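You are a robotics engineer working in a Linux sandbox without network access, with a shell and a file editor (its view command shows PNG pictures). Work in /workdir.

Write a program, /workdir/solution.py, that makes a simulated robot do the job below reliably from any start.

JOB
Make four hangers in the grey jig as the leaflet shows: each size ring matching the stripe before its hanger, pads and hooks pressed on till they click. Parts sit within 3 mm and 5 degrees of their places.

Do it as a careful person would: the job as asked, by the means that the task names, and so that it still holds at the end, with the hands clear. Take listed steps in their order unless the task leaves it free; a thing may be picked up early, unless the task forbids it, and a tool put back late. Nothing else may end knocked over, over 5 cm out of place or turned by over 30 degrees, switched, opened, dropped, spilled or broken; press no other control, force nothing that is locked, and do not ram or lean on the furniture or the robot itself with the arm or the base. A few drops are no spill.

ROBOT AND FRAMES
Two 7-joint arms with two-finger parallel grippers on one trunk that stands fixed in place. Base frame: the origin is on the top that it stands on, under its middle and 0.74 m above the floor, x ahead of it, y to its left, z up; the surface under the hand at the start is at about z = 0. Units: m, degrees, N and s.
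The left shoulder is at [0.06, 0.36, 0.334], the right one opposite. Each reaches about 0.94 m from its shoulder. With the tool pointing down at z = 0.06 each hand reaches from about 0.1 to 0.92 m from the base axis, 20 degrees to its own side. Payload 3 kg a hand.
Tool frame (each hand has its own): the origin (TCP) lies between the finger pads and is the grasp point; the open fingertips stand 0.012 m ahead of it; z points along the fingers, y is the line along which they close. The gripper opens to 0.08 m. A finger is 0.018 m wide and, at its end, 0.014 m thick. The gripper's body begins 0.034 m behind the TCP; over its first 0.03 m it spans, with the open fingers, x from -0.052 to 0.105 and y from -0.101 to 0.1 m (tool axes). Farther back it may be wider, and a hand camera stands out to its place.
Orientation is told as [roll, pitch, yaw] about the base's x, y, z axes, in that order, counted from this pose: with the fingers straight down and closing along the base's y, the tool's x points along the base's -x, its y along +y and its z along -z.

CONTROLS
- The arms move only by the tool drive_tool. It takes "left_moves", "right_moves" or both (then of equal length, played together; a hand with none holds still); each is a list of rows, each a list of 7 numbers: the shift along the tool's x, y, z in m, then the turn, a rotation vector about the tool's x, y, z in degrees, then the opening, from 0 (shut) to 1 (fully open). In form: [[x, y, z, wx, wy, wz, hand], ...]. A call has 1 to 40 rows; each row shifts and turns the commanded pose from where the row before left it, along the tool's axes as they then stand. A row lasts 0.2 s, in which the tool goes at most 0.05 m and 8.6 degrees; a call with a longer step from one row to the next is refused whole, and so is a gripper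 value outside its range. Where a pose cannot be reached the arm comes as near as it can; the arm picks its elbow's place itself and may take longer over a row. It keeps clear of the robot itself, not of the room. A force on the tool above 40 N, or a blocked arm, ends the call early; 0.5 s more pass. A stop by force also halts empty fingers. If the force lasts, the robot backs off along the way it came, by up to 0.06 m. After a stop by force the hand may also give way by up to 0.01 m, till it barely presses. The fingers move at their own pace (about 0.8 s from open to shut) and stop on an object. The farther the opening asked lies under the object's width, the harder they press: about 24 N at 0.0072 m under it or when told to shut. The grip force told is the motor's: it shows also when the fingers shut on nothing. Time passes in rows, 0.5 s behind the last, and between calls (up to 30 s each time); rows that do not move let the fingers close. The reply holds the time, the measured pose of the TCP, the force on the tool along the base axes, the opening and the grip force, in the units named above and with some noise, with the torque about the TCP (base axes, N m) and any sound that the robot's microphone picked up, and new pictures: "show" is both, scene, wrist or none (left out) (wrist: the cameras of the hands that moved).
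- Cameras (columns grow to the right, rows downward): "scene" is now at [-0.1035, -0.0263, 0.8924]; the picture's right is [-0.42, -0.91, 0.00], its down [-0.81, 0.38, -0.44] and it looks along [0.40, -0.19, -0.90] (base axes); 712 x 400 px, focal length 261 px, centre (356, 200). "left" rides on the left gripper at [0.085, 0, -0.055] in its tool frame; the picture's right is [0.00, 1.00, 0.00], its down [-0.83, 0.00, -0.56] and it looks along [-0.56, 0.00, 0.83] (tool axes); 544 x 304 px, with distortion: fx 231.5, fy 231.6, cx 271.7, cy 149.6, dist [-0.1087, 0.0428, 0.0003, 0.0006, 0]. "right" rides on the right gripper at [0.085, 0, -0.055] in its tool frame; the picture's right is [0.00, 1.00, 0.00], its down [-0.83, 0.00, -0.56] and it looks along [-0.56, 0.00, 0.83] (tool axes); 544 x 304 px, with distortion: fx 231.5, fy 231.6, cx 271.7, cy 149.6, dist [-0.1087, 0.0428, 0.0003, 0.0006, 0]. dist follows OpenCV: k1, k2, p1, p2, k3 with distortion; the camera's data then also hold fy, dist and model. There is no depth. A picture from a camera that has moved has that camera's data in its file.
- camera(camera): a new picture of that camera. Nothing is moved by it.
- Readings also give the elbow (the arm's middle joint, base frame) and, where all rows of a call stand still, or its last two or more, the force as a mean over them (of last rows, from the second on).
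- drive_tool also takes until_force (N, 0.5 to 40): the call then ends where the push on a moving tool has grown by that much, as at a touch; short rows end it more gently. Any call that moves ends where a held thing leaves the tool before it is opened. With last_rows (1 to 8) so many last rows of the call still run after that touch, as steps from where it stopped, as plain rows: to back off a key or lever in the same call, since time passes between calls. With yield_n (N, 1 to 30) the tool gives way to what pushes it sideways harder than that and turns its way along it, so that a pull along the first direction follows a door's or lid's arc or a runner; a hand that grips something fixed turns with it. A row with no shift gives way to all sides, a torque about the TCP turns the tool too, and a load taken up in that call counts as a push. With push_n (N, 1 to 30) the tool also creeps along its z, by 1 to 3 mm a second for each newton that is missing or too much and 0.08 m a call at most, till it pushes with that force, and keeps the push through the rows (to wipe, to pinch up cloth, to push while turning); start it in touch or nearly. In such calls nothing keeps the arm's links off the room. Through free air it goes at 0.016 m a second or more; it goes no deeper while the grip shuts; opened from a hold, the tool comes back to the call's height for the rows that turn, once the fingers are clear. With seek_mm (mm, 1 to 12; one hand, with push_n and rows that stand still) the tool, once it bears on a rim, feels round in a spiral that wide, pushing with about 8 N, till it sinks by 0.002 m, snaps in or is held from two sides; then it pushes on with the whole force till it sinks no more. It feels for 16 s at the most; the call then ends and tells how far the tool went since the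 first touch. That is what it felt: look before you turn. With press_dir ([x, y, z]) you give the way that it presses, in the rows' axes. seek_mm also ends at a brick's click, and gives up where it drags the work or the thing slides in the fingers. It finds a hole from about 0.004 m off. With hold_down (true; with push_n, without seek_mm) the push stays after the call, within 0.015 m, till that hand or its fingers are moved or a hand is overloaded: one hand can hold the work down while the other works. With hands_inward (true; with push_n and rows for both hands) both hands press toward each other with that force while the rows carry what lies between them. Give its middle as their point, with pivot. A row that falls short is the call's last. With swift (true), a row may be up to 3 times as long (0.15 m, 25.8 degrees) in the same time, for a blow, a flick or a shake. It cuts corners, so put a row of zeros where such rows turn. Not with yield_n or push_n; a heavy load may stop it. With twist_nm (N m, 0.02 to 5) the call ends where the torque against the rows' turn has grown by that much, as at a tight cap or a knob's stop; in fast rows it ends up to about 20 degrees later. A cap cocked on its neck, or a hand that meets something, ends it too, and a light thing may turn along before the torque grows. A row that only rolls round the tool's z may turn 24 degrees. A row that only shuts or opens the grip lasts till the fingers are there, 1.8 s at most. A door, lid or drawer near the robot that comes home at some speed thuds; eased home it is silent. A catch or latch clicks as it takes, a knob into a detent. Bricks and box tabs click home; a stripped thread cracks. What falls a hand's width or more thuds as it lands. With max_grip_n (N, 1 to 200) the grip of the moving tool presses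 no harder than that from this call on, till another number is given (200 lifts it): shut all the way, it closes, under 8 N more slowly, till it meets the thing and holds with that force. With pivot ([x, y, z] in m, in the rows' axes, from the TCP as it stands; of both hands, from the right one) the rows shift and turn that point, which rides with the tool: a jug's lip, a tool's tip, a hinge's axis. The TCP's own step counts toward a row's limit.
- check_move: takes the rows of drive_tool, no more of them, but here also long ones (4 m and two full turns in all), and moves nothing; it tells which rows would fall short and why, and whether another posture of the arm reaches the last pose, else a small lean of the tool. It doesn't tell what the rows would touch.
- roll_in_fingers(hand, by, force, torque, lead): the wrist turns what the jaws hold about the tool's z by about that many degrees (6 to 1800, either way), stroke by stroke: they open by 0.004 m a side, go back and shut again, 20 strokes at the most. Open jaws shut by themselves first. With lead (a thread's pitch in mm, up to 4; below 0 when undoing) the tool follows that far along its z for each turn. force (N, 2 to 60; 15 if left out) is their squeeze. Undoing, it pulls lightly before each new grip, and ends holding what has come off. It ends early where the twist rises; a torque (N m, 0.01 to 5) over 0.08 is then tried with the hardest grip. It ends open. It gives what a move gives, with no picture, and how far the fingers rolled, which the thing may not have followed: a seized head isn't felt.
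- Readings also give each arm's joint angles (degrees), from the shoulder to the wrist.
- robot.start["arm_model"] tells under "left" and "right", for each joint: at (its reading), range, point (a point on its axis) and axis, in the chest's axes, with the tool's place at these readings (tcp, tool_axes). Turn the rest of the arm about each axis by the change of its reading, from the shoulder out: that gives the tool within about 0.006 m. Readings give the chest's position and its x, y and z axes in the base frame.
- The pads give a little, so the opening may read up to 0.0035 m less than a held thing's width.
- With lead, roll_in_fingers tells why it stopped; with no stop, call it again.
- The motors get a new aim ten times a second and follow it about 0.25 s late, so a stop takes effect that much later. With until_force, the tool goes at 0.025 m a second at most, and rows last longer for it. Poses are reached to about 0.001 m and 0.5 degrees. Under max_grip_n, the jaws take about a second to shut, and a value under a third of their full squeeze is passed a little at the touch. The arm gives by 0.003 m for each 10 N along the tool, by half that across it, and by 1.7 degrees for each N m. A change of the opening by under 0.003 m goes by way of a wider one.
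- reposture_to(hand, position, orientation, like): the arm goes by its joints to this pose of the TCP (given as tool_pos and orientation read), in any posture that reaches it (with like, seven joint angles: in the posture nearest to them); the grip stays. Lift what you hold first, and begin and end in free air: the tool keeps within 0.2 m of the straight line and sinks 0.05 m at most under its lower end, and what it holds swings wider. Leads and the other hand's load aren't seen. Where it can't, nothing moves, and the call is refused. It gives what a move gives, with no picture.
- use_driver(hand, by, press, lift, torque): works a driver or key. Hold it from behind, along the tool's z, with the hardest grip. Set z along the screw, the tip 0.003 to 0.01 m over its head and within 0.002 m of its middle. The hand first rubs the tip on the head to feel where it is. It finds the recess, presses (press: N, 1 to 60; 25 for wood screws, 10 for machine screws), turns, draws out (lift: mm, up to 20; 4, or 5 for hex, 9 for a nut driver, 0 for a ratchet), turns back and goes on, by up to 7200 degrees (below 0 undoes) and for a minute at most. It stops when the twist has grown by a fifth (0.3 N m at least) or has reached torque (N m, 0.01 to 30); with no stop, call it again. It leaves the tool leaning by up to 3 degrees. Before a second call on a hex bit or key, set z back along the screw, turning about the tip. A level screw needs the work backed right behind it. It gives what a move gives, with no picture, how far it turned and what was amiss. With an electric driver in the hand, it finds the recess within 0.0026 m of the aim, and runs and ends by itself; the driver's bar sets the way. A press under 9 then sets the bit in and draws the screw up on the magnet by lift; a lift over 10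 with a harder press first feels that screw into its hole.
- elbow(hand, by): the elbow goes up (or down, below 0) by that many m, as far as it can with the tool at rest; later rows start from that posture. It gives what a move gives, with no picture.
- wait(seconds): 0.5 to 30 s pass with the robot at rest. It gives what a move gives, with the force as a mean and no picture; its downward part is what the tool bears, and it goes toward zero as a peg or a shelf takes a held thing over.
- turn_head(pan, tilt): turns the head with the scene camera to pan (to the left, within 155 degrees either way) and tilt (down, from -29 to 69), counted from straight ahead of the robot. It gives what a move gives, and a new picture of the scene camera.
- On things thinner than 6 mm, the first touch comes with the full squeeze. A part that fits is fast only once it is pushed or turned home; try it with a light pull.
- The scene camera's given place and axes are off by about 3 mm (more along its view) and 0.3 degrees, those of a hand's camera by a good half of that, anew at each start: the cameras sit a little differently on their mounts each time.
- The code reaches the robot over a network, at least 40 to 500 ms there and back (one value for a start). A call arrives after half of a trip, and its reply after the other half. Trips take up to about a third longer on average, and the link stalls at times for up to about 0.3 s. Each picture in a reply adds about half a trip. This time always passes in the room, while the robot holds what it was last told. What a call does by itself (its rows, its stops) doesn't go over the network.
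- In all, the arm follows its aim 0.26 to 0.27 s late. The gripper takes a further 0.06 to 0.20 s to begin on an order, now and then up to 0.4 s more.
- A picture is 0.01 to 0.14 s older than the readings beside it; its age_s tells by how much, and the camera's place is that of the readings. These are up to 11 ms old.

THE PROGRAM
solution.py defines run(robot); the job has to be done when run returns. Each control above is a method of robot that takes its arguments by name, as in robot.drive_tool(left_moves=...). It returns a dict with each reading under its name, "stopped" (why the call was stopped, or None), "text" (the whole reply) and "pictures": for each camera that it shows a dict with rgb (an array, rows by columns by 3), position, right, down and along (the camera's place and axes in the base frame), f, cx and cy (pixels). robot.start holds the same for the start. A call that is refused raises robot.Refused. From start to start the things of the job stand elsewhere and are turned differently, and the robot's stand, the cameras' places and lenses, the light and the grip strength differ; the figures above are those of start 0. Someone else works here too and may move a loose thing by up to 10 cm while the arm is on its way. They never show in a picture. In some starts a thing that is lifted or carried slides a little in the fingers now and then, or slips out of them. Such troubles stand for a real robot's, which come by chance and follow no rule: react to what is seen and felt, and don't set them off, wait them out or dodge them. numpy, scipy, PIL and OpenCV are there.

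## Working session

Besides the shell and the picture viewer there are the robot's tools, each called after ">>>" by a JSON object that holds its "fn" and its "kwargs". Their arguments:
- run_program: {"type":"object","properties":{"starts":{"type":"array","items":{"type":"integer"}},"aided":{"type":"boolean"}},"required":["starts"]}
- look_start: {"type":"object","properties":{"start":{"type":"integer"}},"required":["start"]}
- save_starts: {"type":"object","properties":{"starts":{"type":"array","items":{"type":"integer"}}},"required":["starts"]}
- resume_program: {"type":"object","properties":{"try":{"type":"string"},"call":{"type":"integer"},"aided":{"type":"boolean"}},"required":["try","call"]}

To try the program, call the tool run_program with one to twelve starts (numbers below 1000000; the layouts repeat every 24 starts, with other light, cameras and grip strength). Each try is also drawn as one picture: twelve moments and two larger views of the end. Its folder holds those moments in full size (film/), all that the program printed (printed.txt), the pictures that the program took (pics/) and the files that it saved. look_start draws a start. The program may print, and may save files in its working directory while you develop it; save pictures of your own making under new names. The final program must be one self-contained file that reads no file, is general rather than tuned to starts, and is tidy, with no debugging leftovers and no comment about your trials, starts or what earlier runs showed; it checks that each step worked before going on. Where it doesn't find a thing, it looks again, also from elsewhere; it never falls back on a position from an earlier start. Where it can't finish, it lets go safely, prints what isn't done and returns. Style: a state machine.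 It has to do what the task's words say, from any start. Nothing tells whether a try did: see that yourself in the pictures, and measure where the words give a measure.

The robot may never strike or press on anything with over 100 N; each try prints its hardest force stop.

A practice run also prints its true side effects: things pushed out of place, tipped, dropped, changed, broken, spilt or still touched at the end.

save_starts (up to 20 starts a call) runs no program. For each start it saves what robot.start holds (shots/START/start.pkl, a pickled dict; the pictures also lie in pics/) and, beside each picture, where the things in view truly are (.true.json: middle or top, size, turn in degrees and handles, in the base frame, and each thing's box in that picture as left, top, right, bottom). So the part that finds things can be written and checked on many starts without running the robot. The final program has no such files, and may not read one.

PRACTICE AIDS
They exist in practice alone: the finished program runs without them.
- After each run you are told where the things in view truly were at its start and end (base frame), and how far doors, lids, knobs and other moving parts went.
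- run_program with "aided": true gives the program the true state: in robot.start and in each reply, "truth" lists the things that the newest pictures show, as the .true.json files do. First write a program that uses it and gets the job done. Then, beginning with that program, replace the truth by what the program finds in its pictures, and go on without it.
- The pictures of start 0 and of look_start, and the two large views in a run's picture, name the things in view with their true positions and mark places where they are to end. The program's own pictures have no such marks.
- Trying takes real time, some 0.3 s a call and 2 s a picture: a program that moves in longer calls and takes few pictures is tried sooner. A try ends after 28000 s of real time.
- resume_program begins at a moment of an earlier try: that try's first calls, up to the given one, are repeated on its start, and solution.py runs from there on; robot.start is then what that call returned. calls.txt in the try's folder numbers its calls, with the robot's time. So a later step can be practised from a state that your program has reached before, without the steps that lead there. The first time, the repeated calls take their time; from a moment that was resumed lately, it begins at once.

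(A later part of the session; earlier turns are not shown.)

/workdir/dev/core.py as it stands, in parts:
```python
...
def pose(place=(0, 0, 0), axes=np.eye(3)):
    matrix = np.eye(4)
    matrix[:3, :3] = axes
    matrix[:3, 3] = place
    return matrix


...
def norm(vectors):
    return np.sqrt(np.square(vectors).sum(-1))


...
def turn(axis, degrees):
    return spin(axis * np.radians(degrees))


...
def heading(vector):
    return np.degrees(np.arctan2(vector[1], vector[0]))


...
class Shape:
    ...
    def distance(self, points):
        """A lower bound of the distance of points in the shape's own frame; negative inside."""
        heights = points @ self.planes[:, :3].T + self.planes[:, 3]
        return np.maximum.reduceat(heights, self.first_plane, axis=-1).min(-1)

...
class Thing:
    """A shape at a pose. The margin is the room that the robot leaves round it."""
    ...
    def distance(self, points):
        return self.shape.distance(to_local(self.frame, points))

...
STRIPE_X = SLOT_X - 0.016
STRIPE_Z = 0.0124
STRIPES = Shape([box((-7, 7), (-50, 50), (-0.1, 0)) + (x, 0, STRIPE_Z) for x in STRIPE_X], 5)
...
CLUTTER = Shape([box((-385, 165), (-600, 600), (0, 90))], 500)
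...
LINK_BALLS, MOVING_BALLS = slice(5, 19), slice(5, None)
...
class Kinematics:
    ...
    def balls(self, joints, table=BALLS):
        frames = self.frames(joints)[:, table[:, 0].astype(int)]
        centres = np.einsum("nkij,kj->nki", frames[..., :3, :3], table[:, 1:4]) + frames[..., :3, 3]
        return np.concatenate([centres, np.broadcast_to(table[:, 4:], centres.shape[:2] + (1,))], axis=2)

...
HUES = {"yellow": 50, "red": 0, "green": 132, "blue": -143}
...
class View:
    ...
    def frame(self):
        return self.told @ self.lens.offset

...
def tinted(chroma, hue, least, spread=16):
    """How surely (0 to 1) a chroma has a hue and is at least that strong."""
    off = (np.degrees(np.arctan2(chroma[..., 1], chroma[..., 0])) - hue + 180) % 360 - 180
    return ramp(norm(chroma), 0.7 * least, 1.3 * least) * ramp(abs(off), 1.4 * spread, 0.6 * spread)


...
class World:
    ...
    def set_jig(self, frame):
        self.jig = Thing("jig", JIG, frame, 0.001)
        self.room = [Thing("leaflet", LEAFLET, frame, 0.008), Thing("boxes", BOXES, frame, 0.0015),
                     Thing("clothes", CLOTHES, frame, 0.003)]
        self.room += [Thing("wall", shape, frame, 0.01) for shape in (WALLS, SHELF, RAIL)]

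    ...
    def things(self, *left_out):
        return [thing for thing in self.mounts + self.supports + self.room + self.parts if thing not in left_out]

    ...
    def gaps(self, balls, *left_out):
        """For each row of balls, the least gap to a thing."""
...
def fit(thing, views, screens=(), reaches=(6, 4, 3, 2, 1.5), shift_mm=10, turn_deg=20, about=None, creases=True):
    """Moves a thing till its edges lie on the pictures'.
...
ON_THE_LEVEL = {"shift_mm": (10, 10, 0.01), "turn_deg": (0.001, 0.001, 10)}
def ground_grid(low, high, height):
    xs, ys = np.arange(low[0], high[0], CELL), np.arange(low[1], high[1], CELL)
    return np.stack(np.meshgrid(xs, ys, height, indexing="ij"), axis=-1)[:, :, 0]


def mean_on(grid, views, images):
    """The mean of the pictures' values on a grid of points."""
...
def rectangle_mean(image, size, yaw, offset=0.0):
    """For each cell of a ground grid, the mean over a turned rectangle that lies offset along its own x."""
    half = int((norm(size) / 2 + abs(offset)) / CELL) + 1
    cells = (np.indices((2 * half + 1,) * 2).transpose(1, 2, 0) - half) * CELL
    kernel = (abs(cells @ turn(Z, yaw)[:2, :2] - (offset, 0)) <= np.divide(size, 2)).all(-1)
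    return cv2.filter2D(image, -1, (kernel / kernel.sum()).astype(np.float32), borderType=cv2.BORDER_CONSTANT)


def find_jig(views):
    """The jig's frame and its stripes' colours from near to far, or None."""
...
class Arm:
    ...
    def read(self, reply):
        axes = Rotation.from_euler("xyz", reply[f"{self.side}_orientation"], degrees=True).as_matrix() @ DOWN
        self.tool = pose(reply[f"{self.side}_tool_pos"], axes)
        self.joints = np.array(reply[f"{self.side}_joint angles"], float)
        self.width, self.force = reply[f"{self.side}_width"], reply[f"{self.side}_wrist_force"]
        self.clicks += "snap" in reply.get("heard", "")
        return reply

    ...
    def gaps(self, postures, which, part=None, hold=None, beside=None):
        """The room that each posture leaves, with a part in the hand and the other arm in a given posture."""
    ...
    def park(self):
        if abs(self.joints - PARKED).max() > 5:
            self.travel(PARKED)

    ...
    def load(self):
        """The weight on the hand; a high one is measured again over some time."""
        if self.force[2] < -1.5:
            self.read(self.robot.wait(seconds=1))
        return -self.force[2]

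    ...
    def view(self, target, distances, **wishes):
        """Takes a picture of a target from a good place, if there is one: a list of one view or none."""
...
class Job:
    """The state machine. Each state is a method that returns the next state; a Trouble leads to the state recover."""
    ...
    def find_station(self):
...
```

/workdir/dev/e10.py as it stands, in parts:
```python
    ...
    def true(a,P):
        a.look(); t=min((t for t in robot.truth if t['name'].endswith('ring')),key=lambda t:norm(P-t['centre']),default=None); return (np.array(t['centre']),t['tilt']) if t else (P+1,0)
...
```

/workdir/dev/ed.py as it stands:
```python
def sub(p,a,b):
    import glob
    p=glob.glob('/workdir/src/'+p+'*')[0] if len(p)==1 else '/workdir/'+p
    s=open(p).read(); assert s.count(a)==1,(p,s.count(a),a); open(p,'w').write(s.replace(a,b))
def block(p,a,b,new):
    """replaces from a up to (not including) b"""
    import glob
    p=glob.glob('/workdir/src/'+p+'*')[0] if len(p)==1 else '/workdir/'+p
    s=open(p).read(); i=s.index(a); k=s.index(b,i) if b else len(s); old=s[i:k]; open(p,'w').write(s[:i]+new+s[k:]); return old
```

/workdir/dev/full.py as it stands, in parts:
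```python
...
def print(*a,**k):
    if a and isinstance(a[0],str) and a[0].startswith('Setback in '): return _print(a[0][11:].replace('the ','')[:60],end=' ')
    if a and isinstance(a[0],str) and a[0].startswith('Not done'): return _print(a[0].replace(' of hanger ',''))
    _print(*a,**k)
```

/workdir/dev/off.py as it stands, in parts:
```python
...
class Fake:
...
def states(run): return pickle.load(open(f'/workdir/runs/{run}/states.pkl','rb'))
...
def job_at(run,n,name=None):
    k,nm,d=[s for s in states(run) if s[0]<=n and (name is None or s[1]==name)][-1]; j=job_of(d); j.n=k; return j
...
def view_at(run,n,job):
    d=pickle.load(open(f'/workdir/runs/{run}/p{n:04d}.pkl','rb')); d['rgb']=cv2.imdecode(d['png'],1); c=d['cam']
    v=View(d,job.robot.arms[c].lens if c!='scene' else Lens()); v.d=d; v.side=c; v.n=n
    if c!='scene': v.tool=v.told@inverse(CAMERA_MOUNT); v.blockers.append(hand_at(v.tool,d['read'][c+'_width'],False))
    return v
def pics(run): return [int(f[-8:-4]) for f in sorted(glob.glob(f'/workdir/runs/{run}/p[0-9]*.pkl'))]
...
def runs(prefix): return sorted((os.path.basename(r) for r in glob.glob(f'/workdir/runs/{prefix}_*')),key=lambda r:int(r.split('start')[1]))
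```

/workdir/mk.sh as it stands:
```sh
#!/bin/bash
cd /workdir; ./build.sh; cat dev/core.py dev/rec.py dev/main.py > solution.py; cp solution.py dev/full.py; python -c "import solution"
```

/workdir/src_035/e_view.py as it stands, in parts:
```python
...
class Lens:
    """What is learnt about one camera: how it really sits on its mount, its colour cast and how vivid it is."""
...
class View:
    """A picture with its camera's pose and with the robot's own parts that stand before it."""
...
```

```bash
cd /workdir && ls runs | tail -15; ls runs/035_start74 | head; ls shots | tr '\n' ' '; head -c 1500 runs/035_start74/log.txt
```

```text
033_start68
033_start69
033_start70
033_start71
034_start68
035_start73
035_start74
035_start75
035_start76
035_start77
035_start82
035_start84
035_start89
035_start94
035_start95
calls.txt
film
film.png
log.txt
pics
printed.txt
solution.py
states.pkl
0 1 10 11 12 13 14 15 16 17 18 19 2 20 21 22 23 3 4 5 6 7 8 9 # find_station > survey cpu1.5   
# TROUBLE survey the left arm has no free path  None
# recover > survey cpu0.0   
# TROUBLE survey the left arm has no free path  None
# recover > survey cpu0.0   
# TROUBLE survey the left arm has no free path  None
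# recover > survey cpu0.0   
# TROUBLE survey the left arm has no free path  None
# recover > survey cpu0.0   
# TROUBLE survey the left arm has no free path  None
# recover > survey cpu0.0   
# TROUBLE survey the left arm has no free path  None
# recover > survey cpu0.0   
# TROUBLE survey the left arm has no free path  None
# recover > survey cpu0.0   
# TROUBLE survey the left arm has no free path  None
# recover > survey cpu0.0   
# TROUBLE survey the left arm has no free path  None
# recover > survey cpu0.0   
# TROUBLE survey the left arm has no free path  None
# recover > survey cpu0.0   
# TROUBLE survey the left arm has no free path  None
# recover > survey cpu0.0   
# TROUBLE survey the left arm has no free path  None
# recover > survey cpu0.0   
# TROUBLE survey the left arm has no free path  None
# recover > survey cpu0.0   
# TROUBLE survey the left arm has no free path  None
# recover > survey cpu0.0   
# TROUBLE survey the left arm has no free path  None
# recover > survey cpu0.0   
# TROUBLE survey the left arm has no free path  None
# recover > survey cpu0.0   
# TROUBLE survey the left arm has no free path  None
# recover > survey cpu0.0   
# TROUBLE survey the left arm has no free path  None
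# recover > survey 
```

>>> {"fn": "save_starts", "kwargs": {"starts": [74,26,50,98,122,146,100,101,102,103,104,105,106,107,108,109,110,111,112,113]}}

```text
shots/74: start.pkl, pics/000_scene.true.json, pics/000_right.true.json, pics/000_left.true.json
shots/26: start.pkl, pics/000_scene.true.json, pics/000_right.true.json, pics/000_left.true.json
shots/50: start.pkl, pics/000_scene.true.json, pics/000_right.true.json, pics/000_left.true.json
shots/98: start.pkl, pics/000_scene.true.json, pics/000_right.true.json, pics/000_left.true.json
shots/122: start.pkl, pics/000_scene.true.json, pics/000_right.true.json, pics/000_left.true.json
shots/146: start.pkl, pics/000_scene.true.json, pics/000_right.true.json, pics/000_left.true.json
shots/100: start.pkl, pics/000_scene.true.json, pics/000_right.true.json, pics/000_left.true.json
shots/101: start.pkl, pics/000_scene.true.json, pics/000_right.true.json, pics/000_left.true.json
shots/102: start.pkl, pics/000_scene.true.json, pics/000_right.true.json, pics/000_left.true.json
shots/103: start.pkl, pics/000_scene.true.json, pics/000_right.true.json, pics/000_left.true.json
shots/104: start.pkl, pics/000_scene.true.json, pics/000_right.true.json, pics/000_left.true.json
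shots/105: start.pkl, pics/000_scene.true.json, pics/000_right.true.json, pics/000_left.true.json
shots/106: start.pkl, pics/000_scene.true.json, pics/000_right.true.json, pics/000_left.true.json
shots/107: start.pkl, pics/000_scene.true.json, pics/000_right.true.json, pics/000_left.true.json
shots/108: start.pkl, pics/000_scene.true.json, pics/000_right.true.json, pics/000_left.true.json
shots/109: start.pkl, pics/000_scene.true.json, pics/000_right.true.json, pics/000_left.true.json
shots/110: start.pkl, pics/000_scene.true.json, pics/000_right.true.json, pics/000_left.true.json
shots/111: start.pkl, pics/000_scene.true.json, pics/000_right.true.json, pics/000_left.true.json
shots/112: start.pkl, pics/000_scene.true.json, pics/000_right.true.json, pics/000_left.true.json
shots/113: start.pkl, pics/000_scene.true.json, pics/000_right.true.json, pics/000_left.true.json
```

```bash
cd /workdir && export OMP_NUM_THREADS=1 OPENBLAS_NUM_THREADS=1 && cat src/e_view.py && cat > dev/q30.py <<'E'
from off import *
import json
from multiprocessing import Pool
def f(n):
    s=pickle.load(open(f'/workdir/shots/{n}/start.pkl','rb'))
    T=[t for c in('scene','left','right') for t in (lambda j:j if isinstance(j,list) else j.get('things',[]))(json.load(open(f'/workdir/shots/{n}/pics/000_{c}.true.json'))) if 'jig' in t['name']]
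    found=find_jig([View(s['pictures']['scene'],Lens())])
    return n,n%24,T[0] if T else None,found and (found[0][:2,3].round(3),round(heading(found[0][:,0])),found[1]), s['left_tool_pos'],s['right_tool_pos']
with Pool(8) as p:
    for r in p.map(f,sorted(map(int,os.listdir('/workdir/shots')))):
        t=r[2]; print(r[0],r[1],t and (np.round(t.get('centre',t.get('top'))[:2],3),round(t['yaw'])),r[3],np.round(r[4],2),np.round(r[5],2))
E
cd dev && python q30.py
```

```text
# ---------------------------------------------------------------------------------------------------- pictures

OPPONENTS = np.array([(1, 0), (-0.5, 0.866), (-0.5, -0.866)], np.float32)
HUES = {"yellow": 50, "red": 0, "green": 132, "blue": -143}


@dataclass
class Lens:
    """What is learnt about one camera: how it really sits on its mount, its colour cast and how vivid it is."""
    offset: np.ndarray = field(default_factory=pose)
    cast: np.ndarray = field(default_factory=lambda: np.zeros(2, np.float32))
    vividness: float = 1.0


class View:
    """A picture with its camera's pose and with the robot's own parts that stand before it."""

    def __init__(self, picture, lens, blockers=()):
        axes = Rotation.from_matrix(np.column_stack([picture[k] for k in ("right", "down", "along")])).as_matrix()
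        self.told = pose(picture["position"], axes)
        self.lens, self.blockers = lens, list(blockers)
        self.focus = float(picture["f"]), float(picture.get("fy", picture["f"]))
        self.centre = float(picture["cx"]), float(picture["cy"])
        self.distortion = [float(value) for value in picture.get("dist", np.zeros(5))]
        self.rgb = np.asarray(picture["rgb"], np.float32)
        self.smooth = cv2.GaussianBlur(self.rgb, (0, 0), 0.7)
        self.memory = {}

    @property
    def frame(self):
        return self.told @ self.lens.offset

    @property
    def eye(self):
        return self.frame[:3, 3]

    def project(self, points):
        return self.pixels(*np.moveaxis(to_local(self.frame, points), -1, 0))

    def pixels(self, right, down, along):
        along = np.maximum(along, 1e-3)
        x, y = np.clip(right / along, -4, 4), np.clip(down / along, -4, 4)
        k1, k2, p1, p2, k3 = self.distortion
        r2 = x * x + y * y
        stretch = 1 + r2 * (k1 + r2 * (k2 + r2 * k3)) + 2 * (p2 * x + p1 * y)
        return np.stack([(x * stretch + p2 * r2) * self.focus[0] + self.centre[0],
                         (y * stretch + p1 * r2) * self.focus[1] + self.centre[1]], axis=-1)

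    def outline(self, things):
        """A mask of the pixels that the things cover."""
        mask = np.zeros(self.rgb.shape[:2], np.uint8)
        for thing in things:
            for piece in thing.shape.pieces:
                corners = to_world(thing.frame, piece)
                if to_local(self.frame, corners)[:, 2].max() > 0.02:
                    pixels = np.round(self.project(corners) * 16).astype(np.int32)
                    cv2.fillConvexPoly(mask, cv2.convexHull(pixels), 1, shift=4)
        return mask

    @cached_property
    def free(self):
        free = 1 - cv2.dilate(self.outline(self.blockers), np.ones((7, 7), np.uint8))
        return np.pad(free[3:-3, 3:-3], 3)

    def shows(self, points, things=()):
        """Which points lie in the picture and are hidden neither by the robot nor by one of the things."""
        shown = sample(self.free, self.project(points)) > 0
        eye, middle = self.eye, points.mean(0)
        line, spread = np.linspace(eye, middle, 16), norm(points - middle).max() + norm(middle - eye) / 30
        for thing in things:
            if thing.distance(line).min() < spread:
                shown &= ~thing.hides(eye, points + 1.5 * MM * unit(eye - points))
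        return shown

    @property
    def chroma(self):
        """Two colour coordinates for each pixel (toward red, toward yellow) that do not depend on the shading."""
        return (np.log(self.smooth + 8) @ OPPONENTS - self.lens.cast) / self.lens.vividness


def sample(image, pixels):
    flat = np.asarray(pixels, np.float32).reshape(-1, 2)
    width = min(len(flat), 1024) + 1
    rows = np.concatenate([flat, np.zeros((width - len(flat) % width, 2), np.float32)]).reshape(-1, width, 2)
    values = cv2.remap(image, rows, None, cv2.INTER_LINEAR).reshape((-1,) + image.shape[2:])
    return values[:len(flat)].reshape(np.shape(pixels)[:-1] + image.shape[2:])


def tinted(chroma, hue, least, spread=16):
    """How surely (0 to 1) a chroma has a hue and is at least that strong."""
    off = (np.degrees(np.arctan2(chroma[..., 1], chroma[..., 0])) - hue + 180) % 360 - 180
    return ramp(norm(chroma), 0.7 * least, 1.3 * least) * ramp(abs(off), 1.4 * spread, 0.6 * spread)


def ramp(values, none, full):
    return np.clip((values - none) / (full - none), 0, 1).astype(np.float32)


0 0 None (array([ 0.343, -0.162]), 0, ['yellow', 'red', 'green', 'blue']) [ 0.56 -0.08  0.32] [ 0.4  -0.54  0.27]
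1 1 None (array([0.34 , 0.147]), 0, ['yellow', 'red', 'green', 'blue']) [0.55 0.38 0.27] [ 0.48 -0.05  0.31]
2 2 None (array([ 0.343, -0.165]), 0, ['yellow', 'red', 'green', 'blue']) [ 0.56 -0.07  0.29] [ 0.39 -0.48  0.28]
3 3 None (array([ 0.34 , -0.147]), 3, ['yellow', 'red', 'green', 'blue']) [ 0.54 -0.02  0.31] [ 0.43 -0.53  0.35]
4 4 None (array([ 0.337, -0.162]), 0, ['yellow', 'red', 'green', 'blue']) [ 0.56 -0.06  0.27] [ 0.33 -0.47  0.32]
5 5 None (array([0.343, 0.042]), 0, ['yellow', 'red', 'green', 'blue']) [0.52 0.16 0.32] [ 0.54 -0.3   0.27]
6 6 None (array([ 0.334, -0.06 ]), 0, ['yellow', 'red', 'green', 'blue']) [0.56 0.   0.29] [ 0.4  -0.39  0.31]
7 7 None (array([0.334, 0.144]), 3, ['yellow', 'red', 'green', 'blue']) [0.53 0.32 0.26] [ 0.63 -0.17  0.34]
8 8 None (array([ 0.34, -0.06]), -3, ['yellow', 'red', 'green', 'blue']) [0.53 0.07 0.32] [ 0.43 -0.3   0.27]
9 9 None (array([0.34 , 0.045]), -3, ['yellow', 'red', 'green', 'blue']) [0.54 0.4  0.26] [ 0.59 -0.18  0.25]
10 10 None (array([ 0.337, -0.057]), 0, ['yellow', 'red', 'green', 'blue']) [0.59 0.   0.26] [ 0.48 -0.41  0.28]
11 11 None (array([0.34 , 0.045]), 3, ['yellow', 'red', 'green', 'blue']) [0.59 0.25 0.35] [ 0.47 -0.23  0.3 ]
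12 12 None (array([0.334, 0.039]), -3, ['yellow', 'red', 'green', 'blue']) [0.59 0.23 0.33] [ 0.62 -0.21  0.26]
13 13 None (array([0.334, 0.141]), 0, ['yellow', 'red', 'green', 'blue']) [0.53 0.36 0.27] [ 0.55 -0.07  0.31]
14 14 None (array([0.337, 0.042]), 0, ['yellow', 'red', 'green', 'blue']) [0.47 0.29 0.35] [ 0.45 -0.18  0.25]
15 15 None (array([0.331, 0.141]), -3, ['yellow', 'red', 'green', 'blue']) [0.52 0.3  0.27] [ 0.46 -0.14  0.35]
16 16 None (array([ 0.337, -0.057]), 3, ['yellow', 'red', 'green', 'blue']) [0.64 0.06 0.29] [ 0.48 -0.47  0.26]
17 17 None (array([0.334, 0.147]), 0, ['yellow', 'red', 'green', 'blue']) [0.56 0.34 0.28] [ 0.46 -0.16  0.28]
18 18 None (array([0.34 , 0.144]), 0, ['yellow', 'red', 'green', 'blue']) [0.37 0.4  0.26] [ 0.6  -0.02  0.28]
19 19 None (array([ 0.34 , -0.156]), 3, ['yellow', 'red', 'green', 'blue']) [ 0.56 -0.06  0.28] [ 0.32 -0.47  0.34]
20 20 None (array([0.34 , 0.138]), 0, ['yellow', 'red', 'green', 'blue']) [0.57 0.37 0.27] [ 0.54 -0.13  0.25]
21 21 None (array([0.337, 0.144]), 0, ['yellow', 'red', 'green', 'blue']) [0.52 0.34 0.27] [ 0.63 -0.18  0.35]
22 22 None (array([0.337, 0.045]), 3, ['yellow', 'red', 'green', 'blue']) [0.59 0.21 0.28] [ 0.59 -0.31  0.27]
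23 23 None (array([ 0.34 , -0.057]), 0, ['yellow', 'red', 'green', 'blue']) [0.6  0.01 0.34] [ 0.4  -0.4   0.34]
26 2 None (array([ 0.337, -0.159]), 0, ['yellow', 'red', 'green', 'blue']) [ 0.55 -0.1   0.34] [ 0.45 -0.48  0.32]
50 2 None (array([ 0.346, -0.153]), 0, ['yellow', 'red', 'green', 'blue']) [ 0.51 -0.09  0.35] [ 0.34 -0.5   0.3 ]
74 2 None (array([ 0.337, -0.147]), 6, ['yellow', 'red', 'green', 'blue']) [ 0.58 -0.03  0.27] [ 0.39 -0.52  0.28]
98 2 None (array([ 0.343, -0.156]), 3, ['yellow', 'red', 'green', 'blue']) [ 0.6  -0.11  0.27] [ 0.41 -0.5   0.31]
100 4 None (array([ 0.334, -0.162]), 0, ['yellow', 'red', 'green', 'blue']) [ 0.55 -0.08  0.31] [ 0.39 -0.52  0.32]
101 5 None (array([0.334, 0.045]), 3, ['yellow', 'red', 'green', 'blue']) [0.5  0.21 0.26] [ 0.58 -0.25  0.25]
102 6 None (array([ 0.337, -0.057]), 0, ['yellow', 'red', 'green', 'blue']) [ 0.59 -0.05  0.3 ] [ 0.47 -0.5   0.35]
103 7 None (array([0.337, 0.138]), 0, ['yellow', 'red', 'green', 'blue']) [0.49 0.38 0.29] [ 0.47 -0.1   0.28]
104 8 None (array([ 0.334, -0.057]), 0, ['yellow', 'red', 'green', 'blue']) [0.52 0.14 0.3 ] [ 0.4  -0.33  0.28]
105 9 None (array([0.343, 0.039]), 0, ['yellow', 'red', 'green', 'blue']) [0.55 0.39 0.29] [ 0.5  -0.13  0.31]
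106 10 None (array([ 0.334, -0.06 ]), 0, ['yellow', 'red', 'green', 'blue']) [0.48 0.02 0.33] [ 0.49 -0.37  0.27]
107 11 None (array([0.34 , 0.048]), 0, ['yellow', 'red', 'green', 'blue']) [0.53 0.22 0.31] [ 0.46 -0.25  0.3 ]
108 12 None (array([0.34 , 0.039]), 0, ['yellow', 'red', 'green', 'blue']) [0.64 0.24 0.29] [ 0.59 -0.23  0.29]
109 13 None (array([0.334, 0.147]), 0, ['yellow', 'red', 'green', 'blue']) [0.53 0.38 0.28] [ 0.57 -0.14  0.26]
110 14 None (array([0.34 , 0.042]), 0, ['yellow', 'red', 'green', 'blue']) [0.56 0.37 0.27] [ 0.46 -0.15  0.25]
111 15 None (array([0.343, 0.147]), 3, ['yellow', 'red', 'green', 'blue']) [0.49 0.26 0.28] [ 0.63 -0.18  0.26]
112 16 None (array([ 0.334, -0.051]), 3, ['yellow', 'red', 'green', 'blue']) [0.6  0.08 0.32] [ 0.51 -0.42  0.26]
113 17 None (array([0.34 , 0.153]), 0, ['yellow', 'red', 'green', 'blue']) [0.61 0.34 0.29] [ 0.6  -0.22  0.3 ]
122 2 None (array([ 0.337, -0.156]), 0, ['yellow', 'red', 'green', 'blue']) [ 0.61 -0.02  0.29] [ 0.35 -0.47  0.31]
146 2 None (array([ 0.34 , -0.165]), 0, ['yellow', 'red', 'green', 'blue']) [ 0.48 -0.03  0.31] [ 0.38 -0.45  0.35]
```

View /workdir/shots/74/pics/000_scene.png

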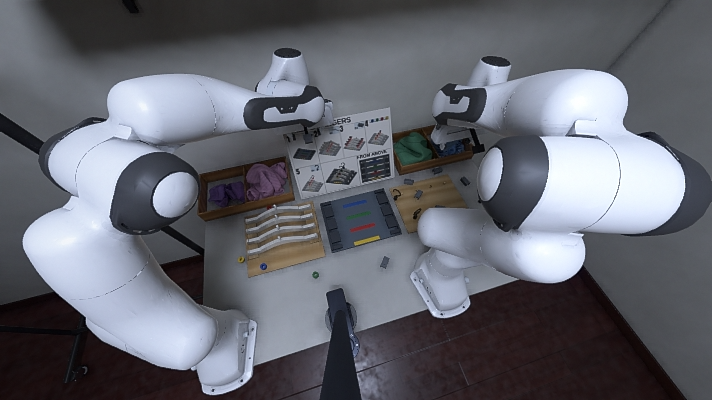

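```bash
cd /workdir/dev && export OMP_NUM_THREADS=1 OPENBLAS_NUM_THREADS=1 && cat > q31.py <<'E'
from off import *
j=job_at('035_start74',1,'survey')
print(j.world.jig.frame, heading(j.world.jig.frame[:,0]))
a=j.arms[0]
b=a.kinematics.balls(a.joints)[0][MOVING_BALLS]
for t in j.world.things(): print(t.kind,(t.distance(b[:,:3])-b[:,3]).min().round(4))
import json
print(open('/workdir/shots/74/pics/000_scene.true.json').read()[:600])
for r in runs('03')+runs('033')+runs('035')+runs('026')+runs('022'):
    try: j=job_at(r,9999,'choose'); print(r,j.world.jig.frame[:2,3],round(heading(j.world.jig.frame[:,0]),2))
    except Exception as e: print(r,'-')
E
python q31.py; cat ../src/g_fit.py
```

```text
[[ 0.999 -0.052  0.     0.283]
 [ 0.052  0.999  0.    -0.153]
 [ 0.     0.     1.     0.   ]
 [ 0.     0.     0.     1.   ]] 3.0000000000000004
post 0.247
column 0.1429
column 0.4546
table 0.2539
jig 0.2319
leaflet -0.0081
boxes 0.1939
clothes 0.129
wall -0.0057
wall 0.0465
wall 0.0829
wall 0.1639
{"time_s": 0.0, "things": [{"name": "white hanger body", "centre": [0.302, 0.145, 0.051], "size": [0.26, 0.012, 0.086], "yaw": -90.0, "tilt": 0, "foot_top_z": [0.008, 0.094], "box": [247, 233, 319, 256]}, {"name": "yellow size ring", "centre": [0.292, 0.305, 0.006], "size": [0.022, 0.022, 0.012], "yaw": 55.0, "tilt": 0, "foot_top_z": [0.0, 0.012], "box": [238, 257, 245, 263]}, {"name": "white hanger body", "centre": [0.346, 0.145, 0.051], "size": [0.26, 0.012, 0.086], "yaw": -90.0, "tilt": 0, "foot_top_z": [0.008, 0.094], "box": [247, 223, 316, 245]}, {"name": "red size ring", "centre": [0.481
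033_start52 [ 0.335 -0.16 ] -0.08
033_start54 [ 0.336 -0.06 ] -0.05
033_start55 [0.335 0.139] 0.03
033_start58 [ 0.335 -0.06 ] -0.01
033_start65 [0.335 0.14 ] 0.11
033_start66 [0.335 0.14 ] 0.0
033_start68 [0.335 0.14 ] 0.05
033_start69 [0.335 0.137] 0.68
033_start70 [0.336 0.04 ] -0.02
033_start71 [ 0.335 -0.059] -0.0
035_start73 [0.335 0.141] 0.02
035_start74 -
035_start75 [ 0.335 -0.159] -0.03
035_start76 [ 0.335 -0.16 ] 0.02
035_start77 [0.335 0.04 ] -0.04
035_start82 [ 0.334 -0.06 ] -0.35
035_start84 [0.334 0.039] 0.53
035_start89 [0.335 0.14 ] 0.08
035_start94 [0.336 0.04 ] 0.04
035_start95 [ 0.335 -0.059] 0.03
026_start0 [ 0.335 -0.16 ] 0.04
026_start2 [ 0.335 -0.159] 0.03
026_start4 [ 0.335 -0.16 ] 0.02
026_start5 [0.335 0.04 ] -0.0
026_start6 [ 0.335 -0.06 ] -0.01
026_start7 [0.335 0.14 ] 0.04
026_start20 [0.335 0.14 ] 0.06
026_start21 [0.335 0.14 ] 0.06
022_start2 [ 0.335 -0.159] 0.03
022_start5 [0.335 0.04 ] -0.02
022_start6 [ 0.334 -0.06 ] 0.03
022_start10 [ 0.335 -0.06 ] 0.03
022_start12 [0.335 0.04 ] -0.01
022_start16 [ 0.335 -0.06 ] 0.03
022_start19 [ 0.335 -0.16 ] 0.02
022_start21 [0.335 0.14 ] 0.02
022_start22 [0.335 0.04 ] 0.01
022_start23 [ 0.334 -0.06 ] 0.02
# ------------------------------------------------------------------------------------ fitting shapes to pictures

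@dataclass
class Edges:
    """Points on a thing's visible edges: in its own frame, and in a picture with their outward normals.

    Lower edges melt into the thing's shadow, so their lengths count for less.
    """
    points: np.ndarray
    pixels: np.ndarray
    normals: np.ndarray
    lengths: np.ndarray
    outer: np.ndarray


def visible_edges(view, thing, screens=(), creases=True):
    shape = thing.shape
    to_eye = unit(to_local(thing.frame, view.eye) - shape.edge)
    front_a, front_b = (shape.face_a * to_eye).sum(1) > 0, (shape.face_b * to_eye).sum(1) > 0
    outer = front_a != front_b
    sharp = (shape.face_a * shape.face_b).sum(1) < 0.65
    chosen = np.flatnonzero(outer | (front_a & sharp & creases))
    places = to_world(thing.frame, shape.edge[chosen])
    outward = unit(shape.face_a + shape.face_b)[chosen] @ thing.frame[:3, :3].T
    pixels = view.project(places)
    along = view.project(places + MM * shape.tangent[chosen] @ thing.frame[:3, :3].T) - pixels
    normals = unit(along[:, ::-1] * (1, -1))
    normals *= np.where(((view.project(places + MM * outward) - pixels) * normals).sum(1) < 0, -1, 1)[:, None]
    shown = view.shows(places + 0.3 * MM * outward, [thing, *screens])
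    lengths = norm(along) * shape.length[chosen] / MM * np.where(outward[:, 2] < -0.5, 0.35, 1)
    return Edges(shape.edge[chosen][shown], pixels[shown], normals[shown], lengths[shown], outer[chosen][shown])


def find_edges(view, edges, reach):
    """For each edge point, how far out along its normal the picture's edge lies (px) and how clear that is (0 to 1)."""
    offsets = np.arange(-reach - 1, reach + 1.1, 0.5)
    lines = edges.pixels[:, None] + offsets[:, None] * edges.normals[:, None]
    sideways = edges.normals[:, None, ::-1] * (1, -1)
    left, middle, right = (sample(view.smooth, lines + side * sideways) for side in (-1, 0, 1))
    profile = (left + middle + right) / 3
    step = norm(profile[:, 2:] - profile[:, :-2]) + 1e-6
    slant = norm(right - left)[:, 1:-1] / 2 / step
    contrast = step / (norm(profile[:, 1:-1]) + 40)
    clear = contrast ** 2 / (contrast ** 2 + 0.02 ** 2) / (1 + (slant / 0.45) ** 4)
    before, here, after = step[:, :-2], step[:, 1:-1], step[:, 2:]
    peaks = np.where((here >= before) & (here > after), clear[:, 1:-1], 0)
    merit = peaks * contrast[:, 1:-1] ** 0.3 * np.exp(-(offsets[2:-2] / reach) ** 2)
    best = (np.arange(len(merit)), merit.argmax(1))
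    between = (after - before)[best] / np.maximum(2 * (2 * here - before - after)[best], 1e-6)
    return offsets[2:-2][best[1]] + 0.5 * np.clip(between, -0.5, 0.5), peaks[best]


def fit(thing, views, screens=(), reaches=(6, 4, 3, 2, 1.5), shift_mm=10, turn_deg=20, about=None, creases=True):
    """Moves a thing till its edges lie on the pictures'.

    Edges are sought within each reach (mm) in turn. Shift and turn say how far the thing may be off, along and about
    the axes of the given frame; without one, of the base's axes through its middle.
    """
    start, about = thing.frame, pose(thing.middle) if about is None else about
    pivot = about[:3, 3]
    scaled = np.kron(np.eye(2), about[:3, :3]) / np.r_[np.ones(3) * shift_mm * MM, np.radians(np.ones(3) * turn_deg)]
    stiffness = scaled @ scaled.T
    for reach_mm in reaches:
        slopes, errors, weights, scales = [np.zeros((0, 6))], [], [], []
        for view in views:
            edges = visible_edges(view, thing, screens, creases)
            if len(edges.points) > 3:
                reach = np.clip(round(reach_mm * MM * view.focus[0] / norm(thing.middle - view.eye)), 2, 14)
                offsets, clear = find_edges(view, edges, reach)
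                places = to_world(thing.frame, edges.points)
                moved = view.project(places[:, None] + 1e-4 * np.eye(3)) - edges.pixels[:, None]
                slope = np.einsum("nij,nj->ni", moved, edges.normals) / 1e-4
                slopes.append(np.hstack([slope, np.cross(places - pivot, slope)]))
                errors.extend(offsets)
                weights.extend(clear * edges.lengths * np.where(edges.outer, 0.3, 0.2))
                scales.extend([reach / 3] * len(offsets))
        slopes = np.vstack(slopes)
        drift = np.r_[pivot - about[:3, 3], spin_of(thing.frame[:3, :3] @ start[:3, :3].T)]
        change = np.zeros(6)
        for width in (4, 2, 1, 1):
            misfit = (errors - slopes @ change) / np.multiply(scales, width)
            weighted = slopes.T * (weights / (1 + misfit ** 2) ** 2)
            change = np.linalg.solve(weighted @ slopes + stiffness, weighted @ errors - stiffness @ drift)
        thing.frame = pose(pivot + change[:3], spin(change[3:])) @ shifted(thing.frame, -pivot)
        pivot = pivot + change[:3]


def edge_support(thing, views, screens=(), creases=False):
    """The share of a thing's visible edges that the pictures bear out."""
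    found, total = 0.0, 10.0
    for view in views:
        edges = visible_edges(view, thing, screens, creases)
        if len(edges.points):
            offsets, clear = find_edges(view, edges, 2)
            found += edges.lengths @ (clear * np.exp(-(offsets / 1.2) ** 2))
            total += edges.lengths.sum()
    return found / total
```

```bash
cd /workdir/dev && export OMP_NUM_THREADS=1 OPENBLAS_NUM_THREADS=1 && cat > q32.py <<'E'
from off import *
from multiprocessing import Pool
def scores(views,mode,jig):
    grid = ground_grid((0.1, -0.6), (0.65, 0.6), STRIPE_Z)
    ch=[v.chroma-(np.median(v.chroma,(0,1)) if mode else 0) for v in views]
    tints = [mean_on(grid, views, [tinted(c, hue, 0.22, 25) for c in ch]) for hue in HUES.values()]
    S=np.array([rectangle_mean(t, (0.012, 0.1), 0, x) - rectangle_mean(t, (0.05, 0.1), 0, x) for t,x in zip(tints,STRIPE_X)])/.7
    sc=S.mean(0)*(norm(grid[...,:2]-jig)<.02); i,j=np.unravel_index(sc.argmax(),sc.shape); return S[:,i,j]
def f(n):
    s=pickle.load(open(f'/workdir/shots/{n}/start.pkl','rb'))
    v=[View(s['pictures']['scene'],Lens())]; p=find_jig(v)[0][:2,3]
    return n,scores(v,0,p),scores(v,1,p),np.median(v[0].chroma,(0,1))
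def g(r):
    try:
        j=job_at(r,9999,'choose'); n=[s[0] for s in states(r) if s[1]=='choose'][0]
        for a in j.arms: a.lens=Lens()
        V=[v for v in (view_at(r,k,j) for k in pics(r) if k<n) if v.side!='scene' and norm(v.eye-j.world.jig.middle)<.25]
        p=j.world.jig.frame[:2,3]
        return r,scores(V,0,p),scores(V,1,p),len(V)
    except Exception as e: return None
with Pool(8) as p:
    R=p.map(f,sorted(map(int,os.listdir('/workdir/shots'))))
    for r in sorted(R,key=lambda r:min(r[1].min(),r[2].min()))[:12]: print(*r)
    R=[r for r in p.map(g,runs('033')+runs('035')+runs('026')+runs('022')) if r]
    for r in sorted(R,key=lambda r:min(r[1].min(),r[2].min()))[:10]: print(*r)
E
python q32.py
```

```text
9 [0.822 0.919 0.501 0.007] [0.785 0.808 0.885 0.335] [-0.059 -0.053]
74 [0.833 0.832 0.542 0.013] [0.791 0.835 0.889 0.348] [-0.061 -0.056]
23 [0.811 0.861 0.744 0.072] [0.775 0.832 0.916 0.416] [-0.064 -0.036]
5 [0.812 0.852 0.749 0.117] [0.81  0.854 0.967 0.365] [-0.034 -0.043]
18 [0.833 0.883 0.885 0.18 ] [0.808 0.853 0.954 0.489] [-0.051 -0.027]
8 [0.832 0.872 0.919 0.193] [0.81  0.846 0.967 0.524] [-0.052 -0.028]
113 [0.829 0.893 0.809 0.203] [0.808 0.87  0.906 0.39 ] [-0.022 -0.032]
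98 [0.79  0.855 0.777 0.272] [0.778 0.834 0.84  0.356] [ 0.001 -0.028]
122 [0.814 0.885 0.827 0.28 ] [0.801 0.867 0.878 0.4  ] [-0.015 -0.019]
111 [0.814 0.874 0.826 0.308] [0.796 0.847 0.89  0.452] [-0.008 -0.035]
109 [0.826 0.878 0.864 0.309] [0.81  0.846 0.922 0.48 ] [-0.015 -0.029]
112 [0.787 0.855 0.826 0.337] [0.78  0.846 0.855 0.373] [ 0.004 -0.018]
033_start55 [0.951 0.848 0.984 0.565] [0.938 0.865 1.01  0.917] 6
035_start73 [0.922 0.924 0.653 0.995] [0.927 0.956 0.919 0.947] 6
033_start65 [0.95  0.908 1.065 0.671] [0.942 0.937 1.043 0.915] 6
033_start66 [0.959 0.896 1.016 0.702] [0.956 0.905 1.019 0.939] 6
026_start0 [0.961 0.96  0.901 0.705] [0.954 0.958 0.912 0.903] 6
022_start23 [0.96  0.93  0.984 0.722] [0.951 0.919 0.992 0.921] 6
033_start71 [0.938 0.985 0.883 0.742] [0.94  0.979 0.894 0.894] 6
033_start69 [0.957 0.982 0.993 0.799] [0.95  0.975 0.996 0.936] 6
033_start70 [0.809 0.824 0.921 0.842] [0.813 0.817 0.927 0.889] 6
022_start19 [0.869 0.817 0.984 0.932] [0.87  0.816 0.98  0.914] 6
```

```bash
cd /workdir/dev && export OMP_NUM_THREADS=1 OPENBLAS_NUM_THREADS=1 && sed -i 's/tinted(c, hue, 0.22, 25)/tinted(c, hue, mode or 0.22, 25)/; s/scores(v,0,p),scores(v,1,p)/scores(v,0.28,p),scores(v,0.34,p)/; s/scores(V,0,p),scores(V,1,p)/scores(V,0.28,p),scores(V,0.34,p)/; s/\[:12\]/[:6]/; s/\[:10\]/[:6]/' q32.py && python q32.py
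```

```text
3 [0.791 0.822 0.834 0.644] [0.829 0.888 0.599 0.779] [0.06  0.037]
15 [0.79  0.88  0.809 0.66 ] [0.836 0.903 0.605 0.786] [0.06  0.027]
9 [0.814 0.897 0.776 0.614] [0.853 0.919 0.655 0.76 ] [-0.059 -0.053]
74 [0.823 0.85  0.872 0.618] [0.845 0.851 0.734 0.762] [-0.061 -0.056]
98 [0.816 0.867 0.803 0.629] [0.851 0.894 0.646 0.77 ] [ 0.001 -0.028]
4 [0.796 0.863 0.876 0.633] [0.822 0.875 0.732 0.767] [0.14  0.063]
033_start71 [0.935 0.988 0.844 0.978] [0.927 0.996 0.748 1.002] 6
035_start95 [0.934 0.982 0.857 0.983] [0.916 0.981 0.753 0.998] 6
035_start89 [0.91  0.974 0.86  0.972] [0.898 0.977 0.758 0.984] 6
026_start0 [0.965 0.963 0.869 0.944] [0.97  0.96  0.758 0.955] 6
035_start77 [0.94  0.943 0.848 0.915] [0.924 0.938 0.763 0.932] 6
026_start21 [0.939 0.973 0.84  0.968] [0.935 0.975 0.763 0.968] 6
```

```bash
cd /workdir/dev && export OMP_NUM_THREADS=1 OPENBLAS_NUM_THREADS=1 && cat ed.py && python - <<'E'
from ed import *
block('h','def find_jig(views):','def calibrate','''def find_jig(views):
    """The jig's frame and its stripes' colours from near to far, or None. Most of each picture is taken to be grey."""
    grid = ground_grid((0.1, -0.6), (0.65, 0.6), STRIPE_Z)
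    chromas = [view.chroma - np.median(view.chroma, (0, 1)) for view in views]
    tints = [mean_on(grid, views, [tinted(chroma, hue, 0.3, 25) for chroma in chromas]) for hue in HUES.values()]
    best, found = 0.5, None
    for yaw in range(-15, 16, 3):
        stripes = np.array([[rectangle_mean(tint, (0.012, 0.1), yaw, x) - rectangle_mean(tint, (0.05, 0.1), yaw, x)
                             for tint in tints] for x in STRIPE_X]) / 0.7
        score = stripes.max(1).mean(0) * (stripes.max(1) > 0.25).all(0)
        i, j = np.unravel_index(score.argmax(), score.shape)
        colours = [list(HUES)[k] for k in stripes[:, :, i, j].argmax(1)]
        if score[i, j] > best and len(set(colours)) == 4:
            best, found = score[i, j], (pose(grid[i, j] * (1, 1, 0), turn(Z, yaw)), colours)
    return found


''')
E
cd .. && ./mk.sh && sed -n 28,52p src/h_station.py && cd dev && cat > q33.py <<'E'
from off import *
from multiprocessing import Pool
def f(a):
    n,k=a
    r=Fake(); r.start=pickle.load(open(f'/workdir/shots/{n}/start.pkl','rb'))
    j=Job(r); r.arms={a.side:a for a in j.arms}; j.find_station()
    F=j.world.jig.frame
    if k:
        F=F@pose((-.012,0,0),turn(Z,6*k)); j.world.set_jig(F); j.world.room.append(Thing("wall", CLUTTER, F))
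    g=[round(a.gaps(a.joints,MOVING_BALLS,beside=a.other.joints)[0],3) for a in j.arms]
    try:
        j.arms[0].park(); j.arms[1].park(); ok=len(r.swings)
    except Trouble as e: ok=str(e)
    return n,k,F[:2,3],round(heading(F[:,0])),g,ok
with Pool(8) as p:
    R=p.map(f,[(n,k) for n in sorted(map(int,os.listdir('/workdir/shots'))) for k in (0,1,-1)])
print([ (r[0],r[2].round(3).tolist(),r[3]) for r in R if r[1]==0 and (abs(r[2][0]-.335)>.008 or r[3])])
for r in R:
    if isinstance(r[5],str) or min(r[4])<.008 or r[5]>5: print(r)
E
python q33.py
```

```text
def sub(p,a,b):
    import glob
    p=glob.glob('/workdir/src/'+p+'*')[0] if len(p)==1 else '/workdir/'+p
    s=open(p).read(); assert s.count(a)==1,(p,s.count(a),a); open(p,'w').write(s.replace(a,b))
def block(p,a,b,new):
    """replaces from a up to (not including) b"""
    import glob
    p=glob.glob('/workdir/src/'+p+'*')[0] if len(p)==1 else '/workdir/'+p
    s=open(p).read(); i=s.index(a); k=s.index(b,i) if b else len(s); old=s[i:k]; open(p,'w').write(s[:i]+new+s[k:]); return old


def find_jig(views):
    """The jig's frame and its stripes' colours from near to far, or None. Most of each picture is taken to be grey."""
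    grid = ground_grid((0.1, -0.6), (0.65, 0.6), STRIPE_Z)
    chromas = [view.chroma - np.median(view.chroma, (0, 1)) for view in views]
    tints = [mean_on(grid, views, [tinted(chroma, hue, 0.3, 25) for chroma in chromas]) for hue in HUES.values()]
    best, found = 0.5, None
    for yaw in range(-15, 16, 3):
        stripes = np.array([[rectangle_mean(tint, (0.012, 0.1), yaw, x) - rectangle_mean(tint, (0.05, 0.1), yaw, x)
                             for tint in tints] for x in STRIPE_X]) / 0.7
        score = stripes.max(1).mean(0) * (stripes.max(1) > 0.25).all(0)
        i, j = np.unravel_index(score.argmax(), score.shape)
        colours = [list(HUES)[k] for k in stripes[:, :, i, j].argmax(1)]
        if score[i, j] > best and len(set(colours)) == 4:
            best, found = score[i, j], (pose(grid[i, j] * (1, 1, 0), turn(Z, yaw)), colours)
    return found


def calibrate(frame, views):
    """Fits the jig's frame and the hand cameras' places on their mounts to the stripes. Returns the frame."""
    lenses = list({id(view.lens): view.lens for view in views}.values())
    stripes = Thing("stripes", STRIPES, frame)
    fit(stripes, views, creases=False, **ON_THE_LEVEL)
    frame = stripes.frame
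[(0, [0.343, -0.162], 0), (2, [0.343, -0.165], 0), (3, [0.343, -0.15], 0), (5, [0.343, 0.042], 0), (8, [0.343, -0.057], 0), (9, [0.34, 0.045], -3), (11, [0.34, 0.048], 3), (50, [0.346, -0.153], 0), (98, [0.343, -0.156], 3), (105, [0.343, 0.039], 0), (111, [0.343, 0.144], 0)]
(0, 1, array([ 0.331, -0.162]), 6, [np.float64(0.029), np.float64(0.05)], 'the left arm has no free path')
(2, 1, array([ 0.331, -0.165]), 6, [np.float64(0.05), np.float64(0.05)], 'the left arm has no free path')
(3, 1, array([ 0.331, -0.15 ]), 6, [np.float64(0.047), np.float64(0.05)], 'the left arm has no free path')
(4, 1, array([ 0.325, -0.162]), 6, [np.float64(0.041), np.float64(0.05)], 'the left arm has no free path')
(6, 1, array([ 0.322, -0.06 ]), 6, [np.float64(0.045), np.float64(0.05)], 'the left arm has no free path')
(7, 0, array([0.334, 0.141]), 0, [np.float64(0.05), np.float64(-0.016)], 3)
(7, 1, array([0.322, 0.141]), 6, [np.float64(0.044), np.float64(-0.006)], 3)
(7, -1, array([0.322, 0.141]), -6, [np.float64(0.05), np.float64(-0.042)], 4)
(8, 1, array([ 0.331, -0.057]), 6, [np.float64(0.047), np.float64(0.05)], 'the left arm has no free path')
(9, -1, array([0.328, 0.046]), -9, [np.float64(0.05), np.float64(-0.024)], 3)
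(10, 1, array([ 0.322, -0.057]), 6, [np.float64(0.005), np.float64(0.05)], 'the left arm has no free path')
(11, 0, array([0.34 , 0.048]), 3, [np.float64(-0.003), np.float64(0.05)], 3)
(11, 1, array([0.328, 0.047]), 9, [np.float64(-0.017), np.float64(0.05)], 3)
(11, -1, array([0.328, 0.047]), -3, [np.float64(0.001), np.float64(0.05)], 3)
(12, 0, array([0.334, 0.039]), 0, [np.float64(0.01), np.float64(0.003)], 4)
(12, 1, array([0.322, 0.039]), 6, [np.float64(-0.004), np.float64(0.013)], 3)
(12, -1, array([0.322, 0.039]), -6, [np.float64(0.015), np.float64(-0.022)], 4)
(16, 0, array([ 0.337, -0.057]), 0, [np.float64(-0.005), np.float64(0.05)], 3)
(16, 1, array([ 0.325, -0.057]), 6, [np.float64(-0.027), np.float64(0.05)], 'the left arm has no free path')
(16, -1, array([ 0.325, -0.057]), -6, [np.float64(-0.004), np.float64(0.05)], 3)
(18, -1, array([0.328, 0.144]), -6, [np.float64(0.05), np.float64(0.002)], 4)
(19, 1, array([ 0.328, -0.159]), 6, [np.float64(0.044), np.float64(0.05)], 'the left arm has no free path')
(21, 0, array([0.337, 0.144]), 0, [np.float64(0.05), np.float64(-0.018)], 3)
(21, 1, array([0.325, 0.144]), 6, [np.float64(0.05), np.float64(-0.007)], 3)
(21, -1, array([0.325, 0.144]), -6, [np.float64(0.05), np.float64(-0.04)], 4)
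(22, -1, array([0.325, 0.045]), -6, [np.float64(0.04), np.float64(-0.002)], 3)
(23, 0, array([ 0.34 , -0.057]), 0, [np.float64(0.003), np.float64(0.05)], 3)
(23, 1, array([ 0.328, -0.057]), 6, [np.float64(-0.005), np.float64(0.05)], 'the left arm has no free path')
(23, -1, array([ 0.328, -0.057]), -6, [np.float64(0.001), np.float64(0.05)], 3)
(26, 1, array([ 0.325, -0.159]), 6, [np.float64(0.017), np.float64(0.05)], 'the left arm has no free path')
(50, 1, array([ 0.334, -0.153]), 6, [np.float64(0.03), np.float64(0.05)], 'the left arm has no free path')
(74, 1, array([ 0.328, -0.153]), 6, [np.float64(0.02), np.float64(0.05)], 'the left arm has no free path')
(98, 1, array([ 0.331, -0.157]), 9, [np.float64(0.015), np.float64(0.05)], 'the left arm has no free path')
(100, 1, array([ 0.322, -0.162]), 6, [np.float64(0.041), np.float64(0.05)], 'the left arm has no free path')
(101, -1, array([0.322, 0.042]), -6, [np.float64(0.05), np.float64(-0.002)], 3)
(102, 1, array([ 0.325, -0.057]), 6, [np.float64(0.035), np.float64(0.05)], 'the left arm has no free path')
(104, 1, array([ 0.322, -0.057]), 6, [np.float64(0.05), np.float64(0.05)], 'the left arm has no free path')
(106, 1, array([ 0.322, -0.06 ]), 6, [np.float64(0.05), np.float64(0.05)], 'the left arm has no free path')
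(108, 0, array([0.34 , 0.039]), 0, [np.float64(-0.008), np.float64(0.043)], 4)
(108, 1, array([0.328, 0.039]), 6, [np.float64(-0.039), np.float64(0.05)], 3)
(108, -1, array([0.328, 0.039]), -6, [np.float64(0.003), np.float64(0.008)], 4)
(111, -1, array([0.331, 0.144]), -6, [np.float64(0.05), np.float64(-0.031)], 3)
(112, 1, array([ 0.322, -0.054]), 6, [np.float64(0.01), np.float64(0.05)], 'the left arm has no free path')
(113, 1, array([0.328, 0.153]), 6, [np.float64(-0.001), np.float64(0.046)], 3)
(113, -1, array([0.328, 0.153]), -6, [np.float64(0.034), np.float64(-0.016)], 3)
(122, 1, array([ 0.325, -0.156]), 6, [np.float64(0.0), np.float64(0.05)], 'the left arm has no free path')
(146, 1, array([ 0.328, -0.165]), 6, [np.float64(0.05), np.float64(0.05)], 'the left arm has no free path')
```

```bash
cd /workdir/dev && export OMP_NUM_THREADS=1 OPENBLAS_NUM_THREADS=1 && python - <<'E'
from ed import *
sub('h','''            best, found = score[i, j], (pose(grid[i, j] * (1, 1, 0), turn(Z, yaw)), colours)
    return found
''','''            best, found = score[i, j], (Thing("stripes", STRIPES, pose(grid[i, j] * (1, 1, 0), turn(Z, yaw))), colours)
    if not found:
        return None
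    fit(found[0], views, reaches=(10, 8, 6, 4, 3, 2), creases=False, **ON_THE_LEVEL)
    return found[0].frame, found[1]
''')
sub('h','''    stripes = Thing("stripes", STRIPES, frame)
    fit(stripes, views, creases=False, **ON_THE_LEVEL)
    frame = stripes.frame
''','''    stripes = Thing("stripes", STRIPES, frame)
''')
E
cd .. && ./mk.sh && cd dev && sed -i 's/turn(Z,6\*k)/turn(Z,2.5*k)/; s/round(heading(F\[:,0\]))/round(heading(F[:,0]),1)/; s/or r\[3\])/or abs(r[3])>.6)/; s/ or min(r\[4\])<.008//' q33.py && python q33.py
```

```text
[(50, [0.345, -0.154], np.float64(0.3)), (98, [0.343, -0.158], np.float64(0.4)), (111, [0.343, 0.143], np.float64(0.3))]
(4, 1, array([ 0.324, -0.161]), np.float64(2.6), [np.float64(0.047), np.float64(0.05)], 'the left arm has no free path')
(74, 1, array([ 0.327, -0.154]), np.float64(2.8), [np.float64(0.026), np.float64(0.05)], 'the left arm has no free path')
(100, 1, array([ 0.321, -0.162]), np.float64(2.7), [np.float64(0.043), np.float64(0.05)], 'the left arm has no free path')
(122, 1, array([ 0.325, -0.157]), np.float64(2.6), [np.float64(0.007), np.float64(0.05)], 'the left arm has no free path')
(146, 1, array([ 0.327, -0.166]), np.float64(2.7), [np.float64(0.05), np.float64(0.05)], 'the left arm has no free path')
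```

```bash
cd /workdir/dev && cat ../runs/035_start95/printed.txt | head -c 1500; grep -n "TROUBLE" ../runs/035_start95/log.txt | head; cat lg.py
```

```text
[267] pick: fingers did not close on pad as planned [276] inspect: no pad is to be seen where it was [306] stage pad t0 [376] stage pad t13 [388] carry: stopped (right hand): held thing left tool; commanded [398] inspect: no pad is to be seen where it was Not done: pad4, ring1, ring2, ring3, ring4, hook1, hook2, hook3, hook4
calls 519 real 1336 cpu 228
357:# TROUBLE pick the fingers did not close on the pad as planned pad[ 0.242 -0.604  0.008] yaw-114 tilt0 c0.60 TRUE d[158.4  37.3   0.5] yaw1 tilt0
368:# TROUBLE inspect no pad is to be seen where it was pad[ 0.242 -0.604  0.008] yaw-114 tilt0 c0.60 TRUE d[158.4  37.3   0.5] yaw1 tilt0
527:# TROUBLE carry stopped (right hand): the held thing left the tool; the commanded pose is now the measured one pad[ 0.453 -0.403  0.013] yaw164 tilt13 c0.48 TRUE d[ 0.4 -0.8  0.6] yaw165 tilt14
539:# TROUBLE inspect no pad is to be seen where it was pad[ 0.3   -0.569  0.013] yaw-145 tilt12 c0.48 TRUE d[  5.9 410.5  26.1] yaw-90 tilt0
import sys,re
run,a,b=sys.argv[1],int(sys.argv[2]),int(sys.argv[3]); mode=sys.argv[4] if len(sys.argv)>4 else 'all'; n=0
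for l in open(f'/workdir/runs/{run}/log.txt'):
    if l[0].isdigit(): n=int(l.split()[0])
    if not a<=n<=b or 'camer' in l or 'REFUSED' in l or l.startswith(('# choose','# pick >','# carry >','# recover','# set_down','# insert >')): continue
    if mode=='#' and (l[0]!='#' or 'check_hold' in l): continue
    if mode=='d' and ' repos ' in l: continue
    l=re.sub(r'cpu[\d.]+ |\{.until_force.: \d\}|the force on the tool |stopped in row |\(\w+ hand\): ','',l.strip()); l=re.sub(r' +',' ',l).replace(', ',',')
    print((f'{n}' if l[0]=='#' else '')+l[:150])
```

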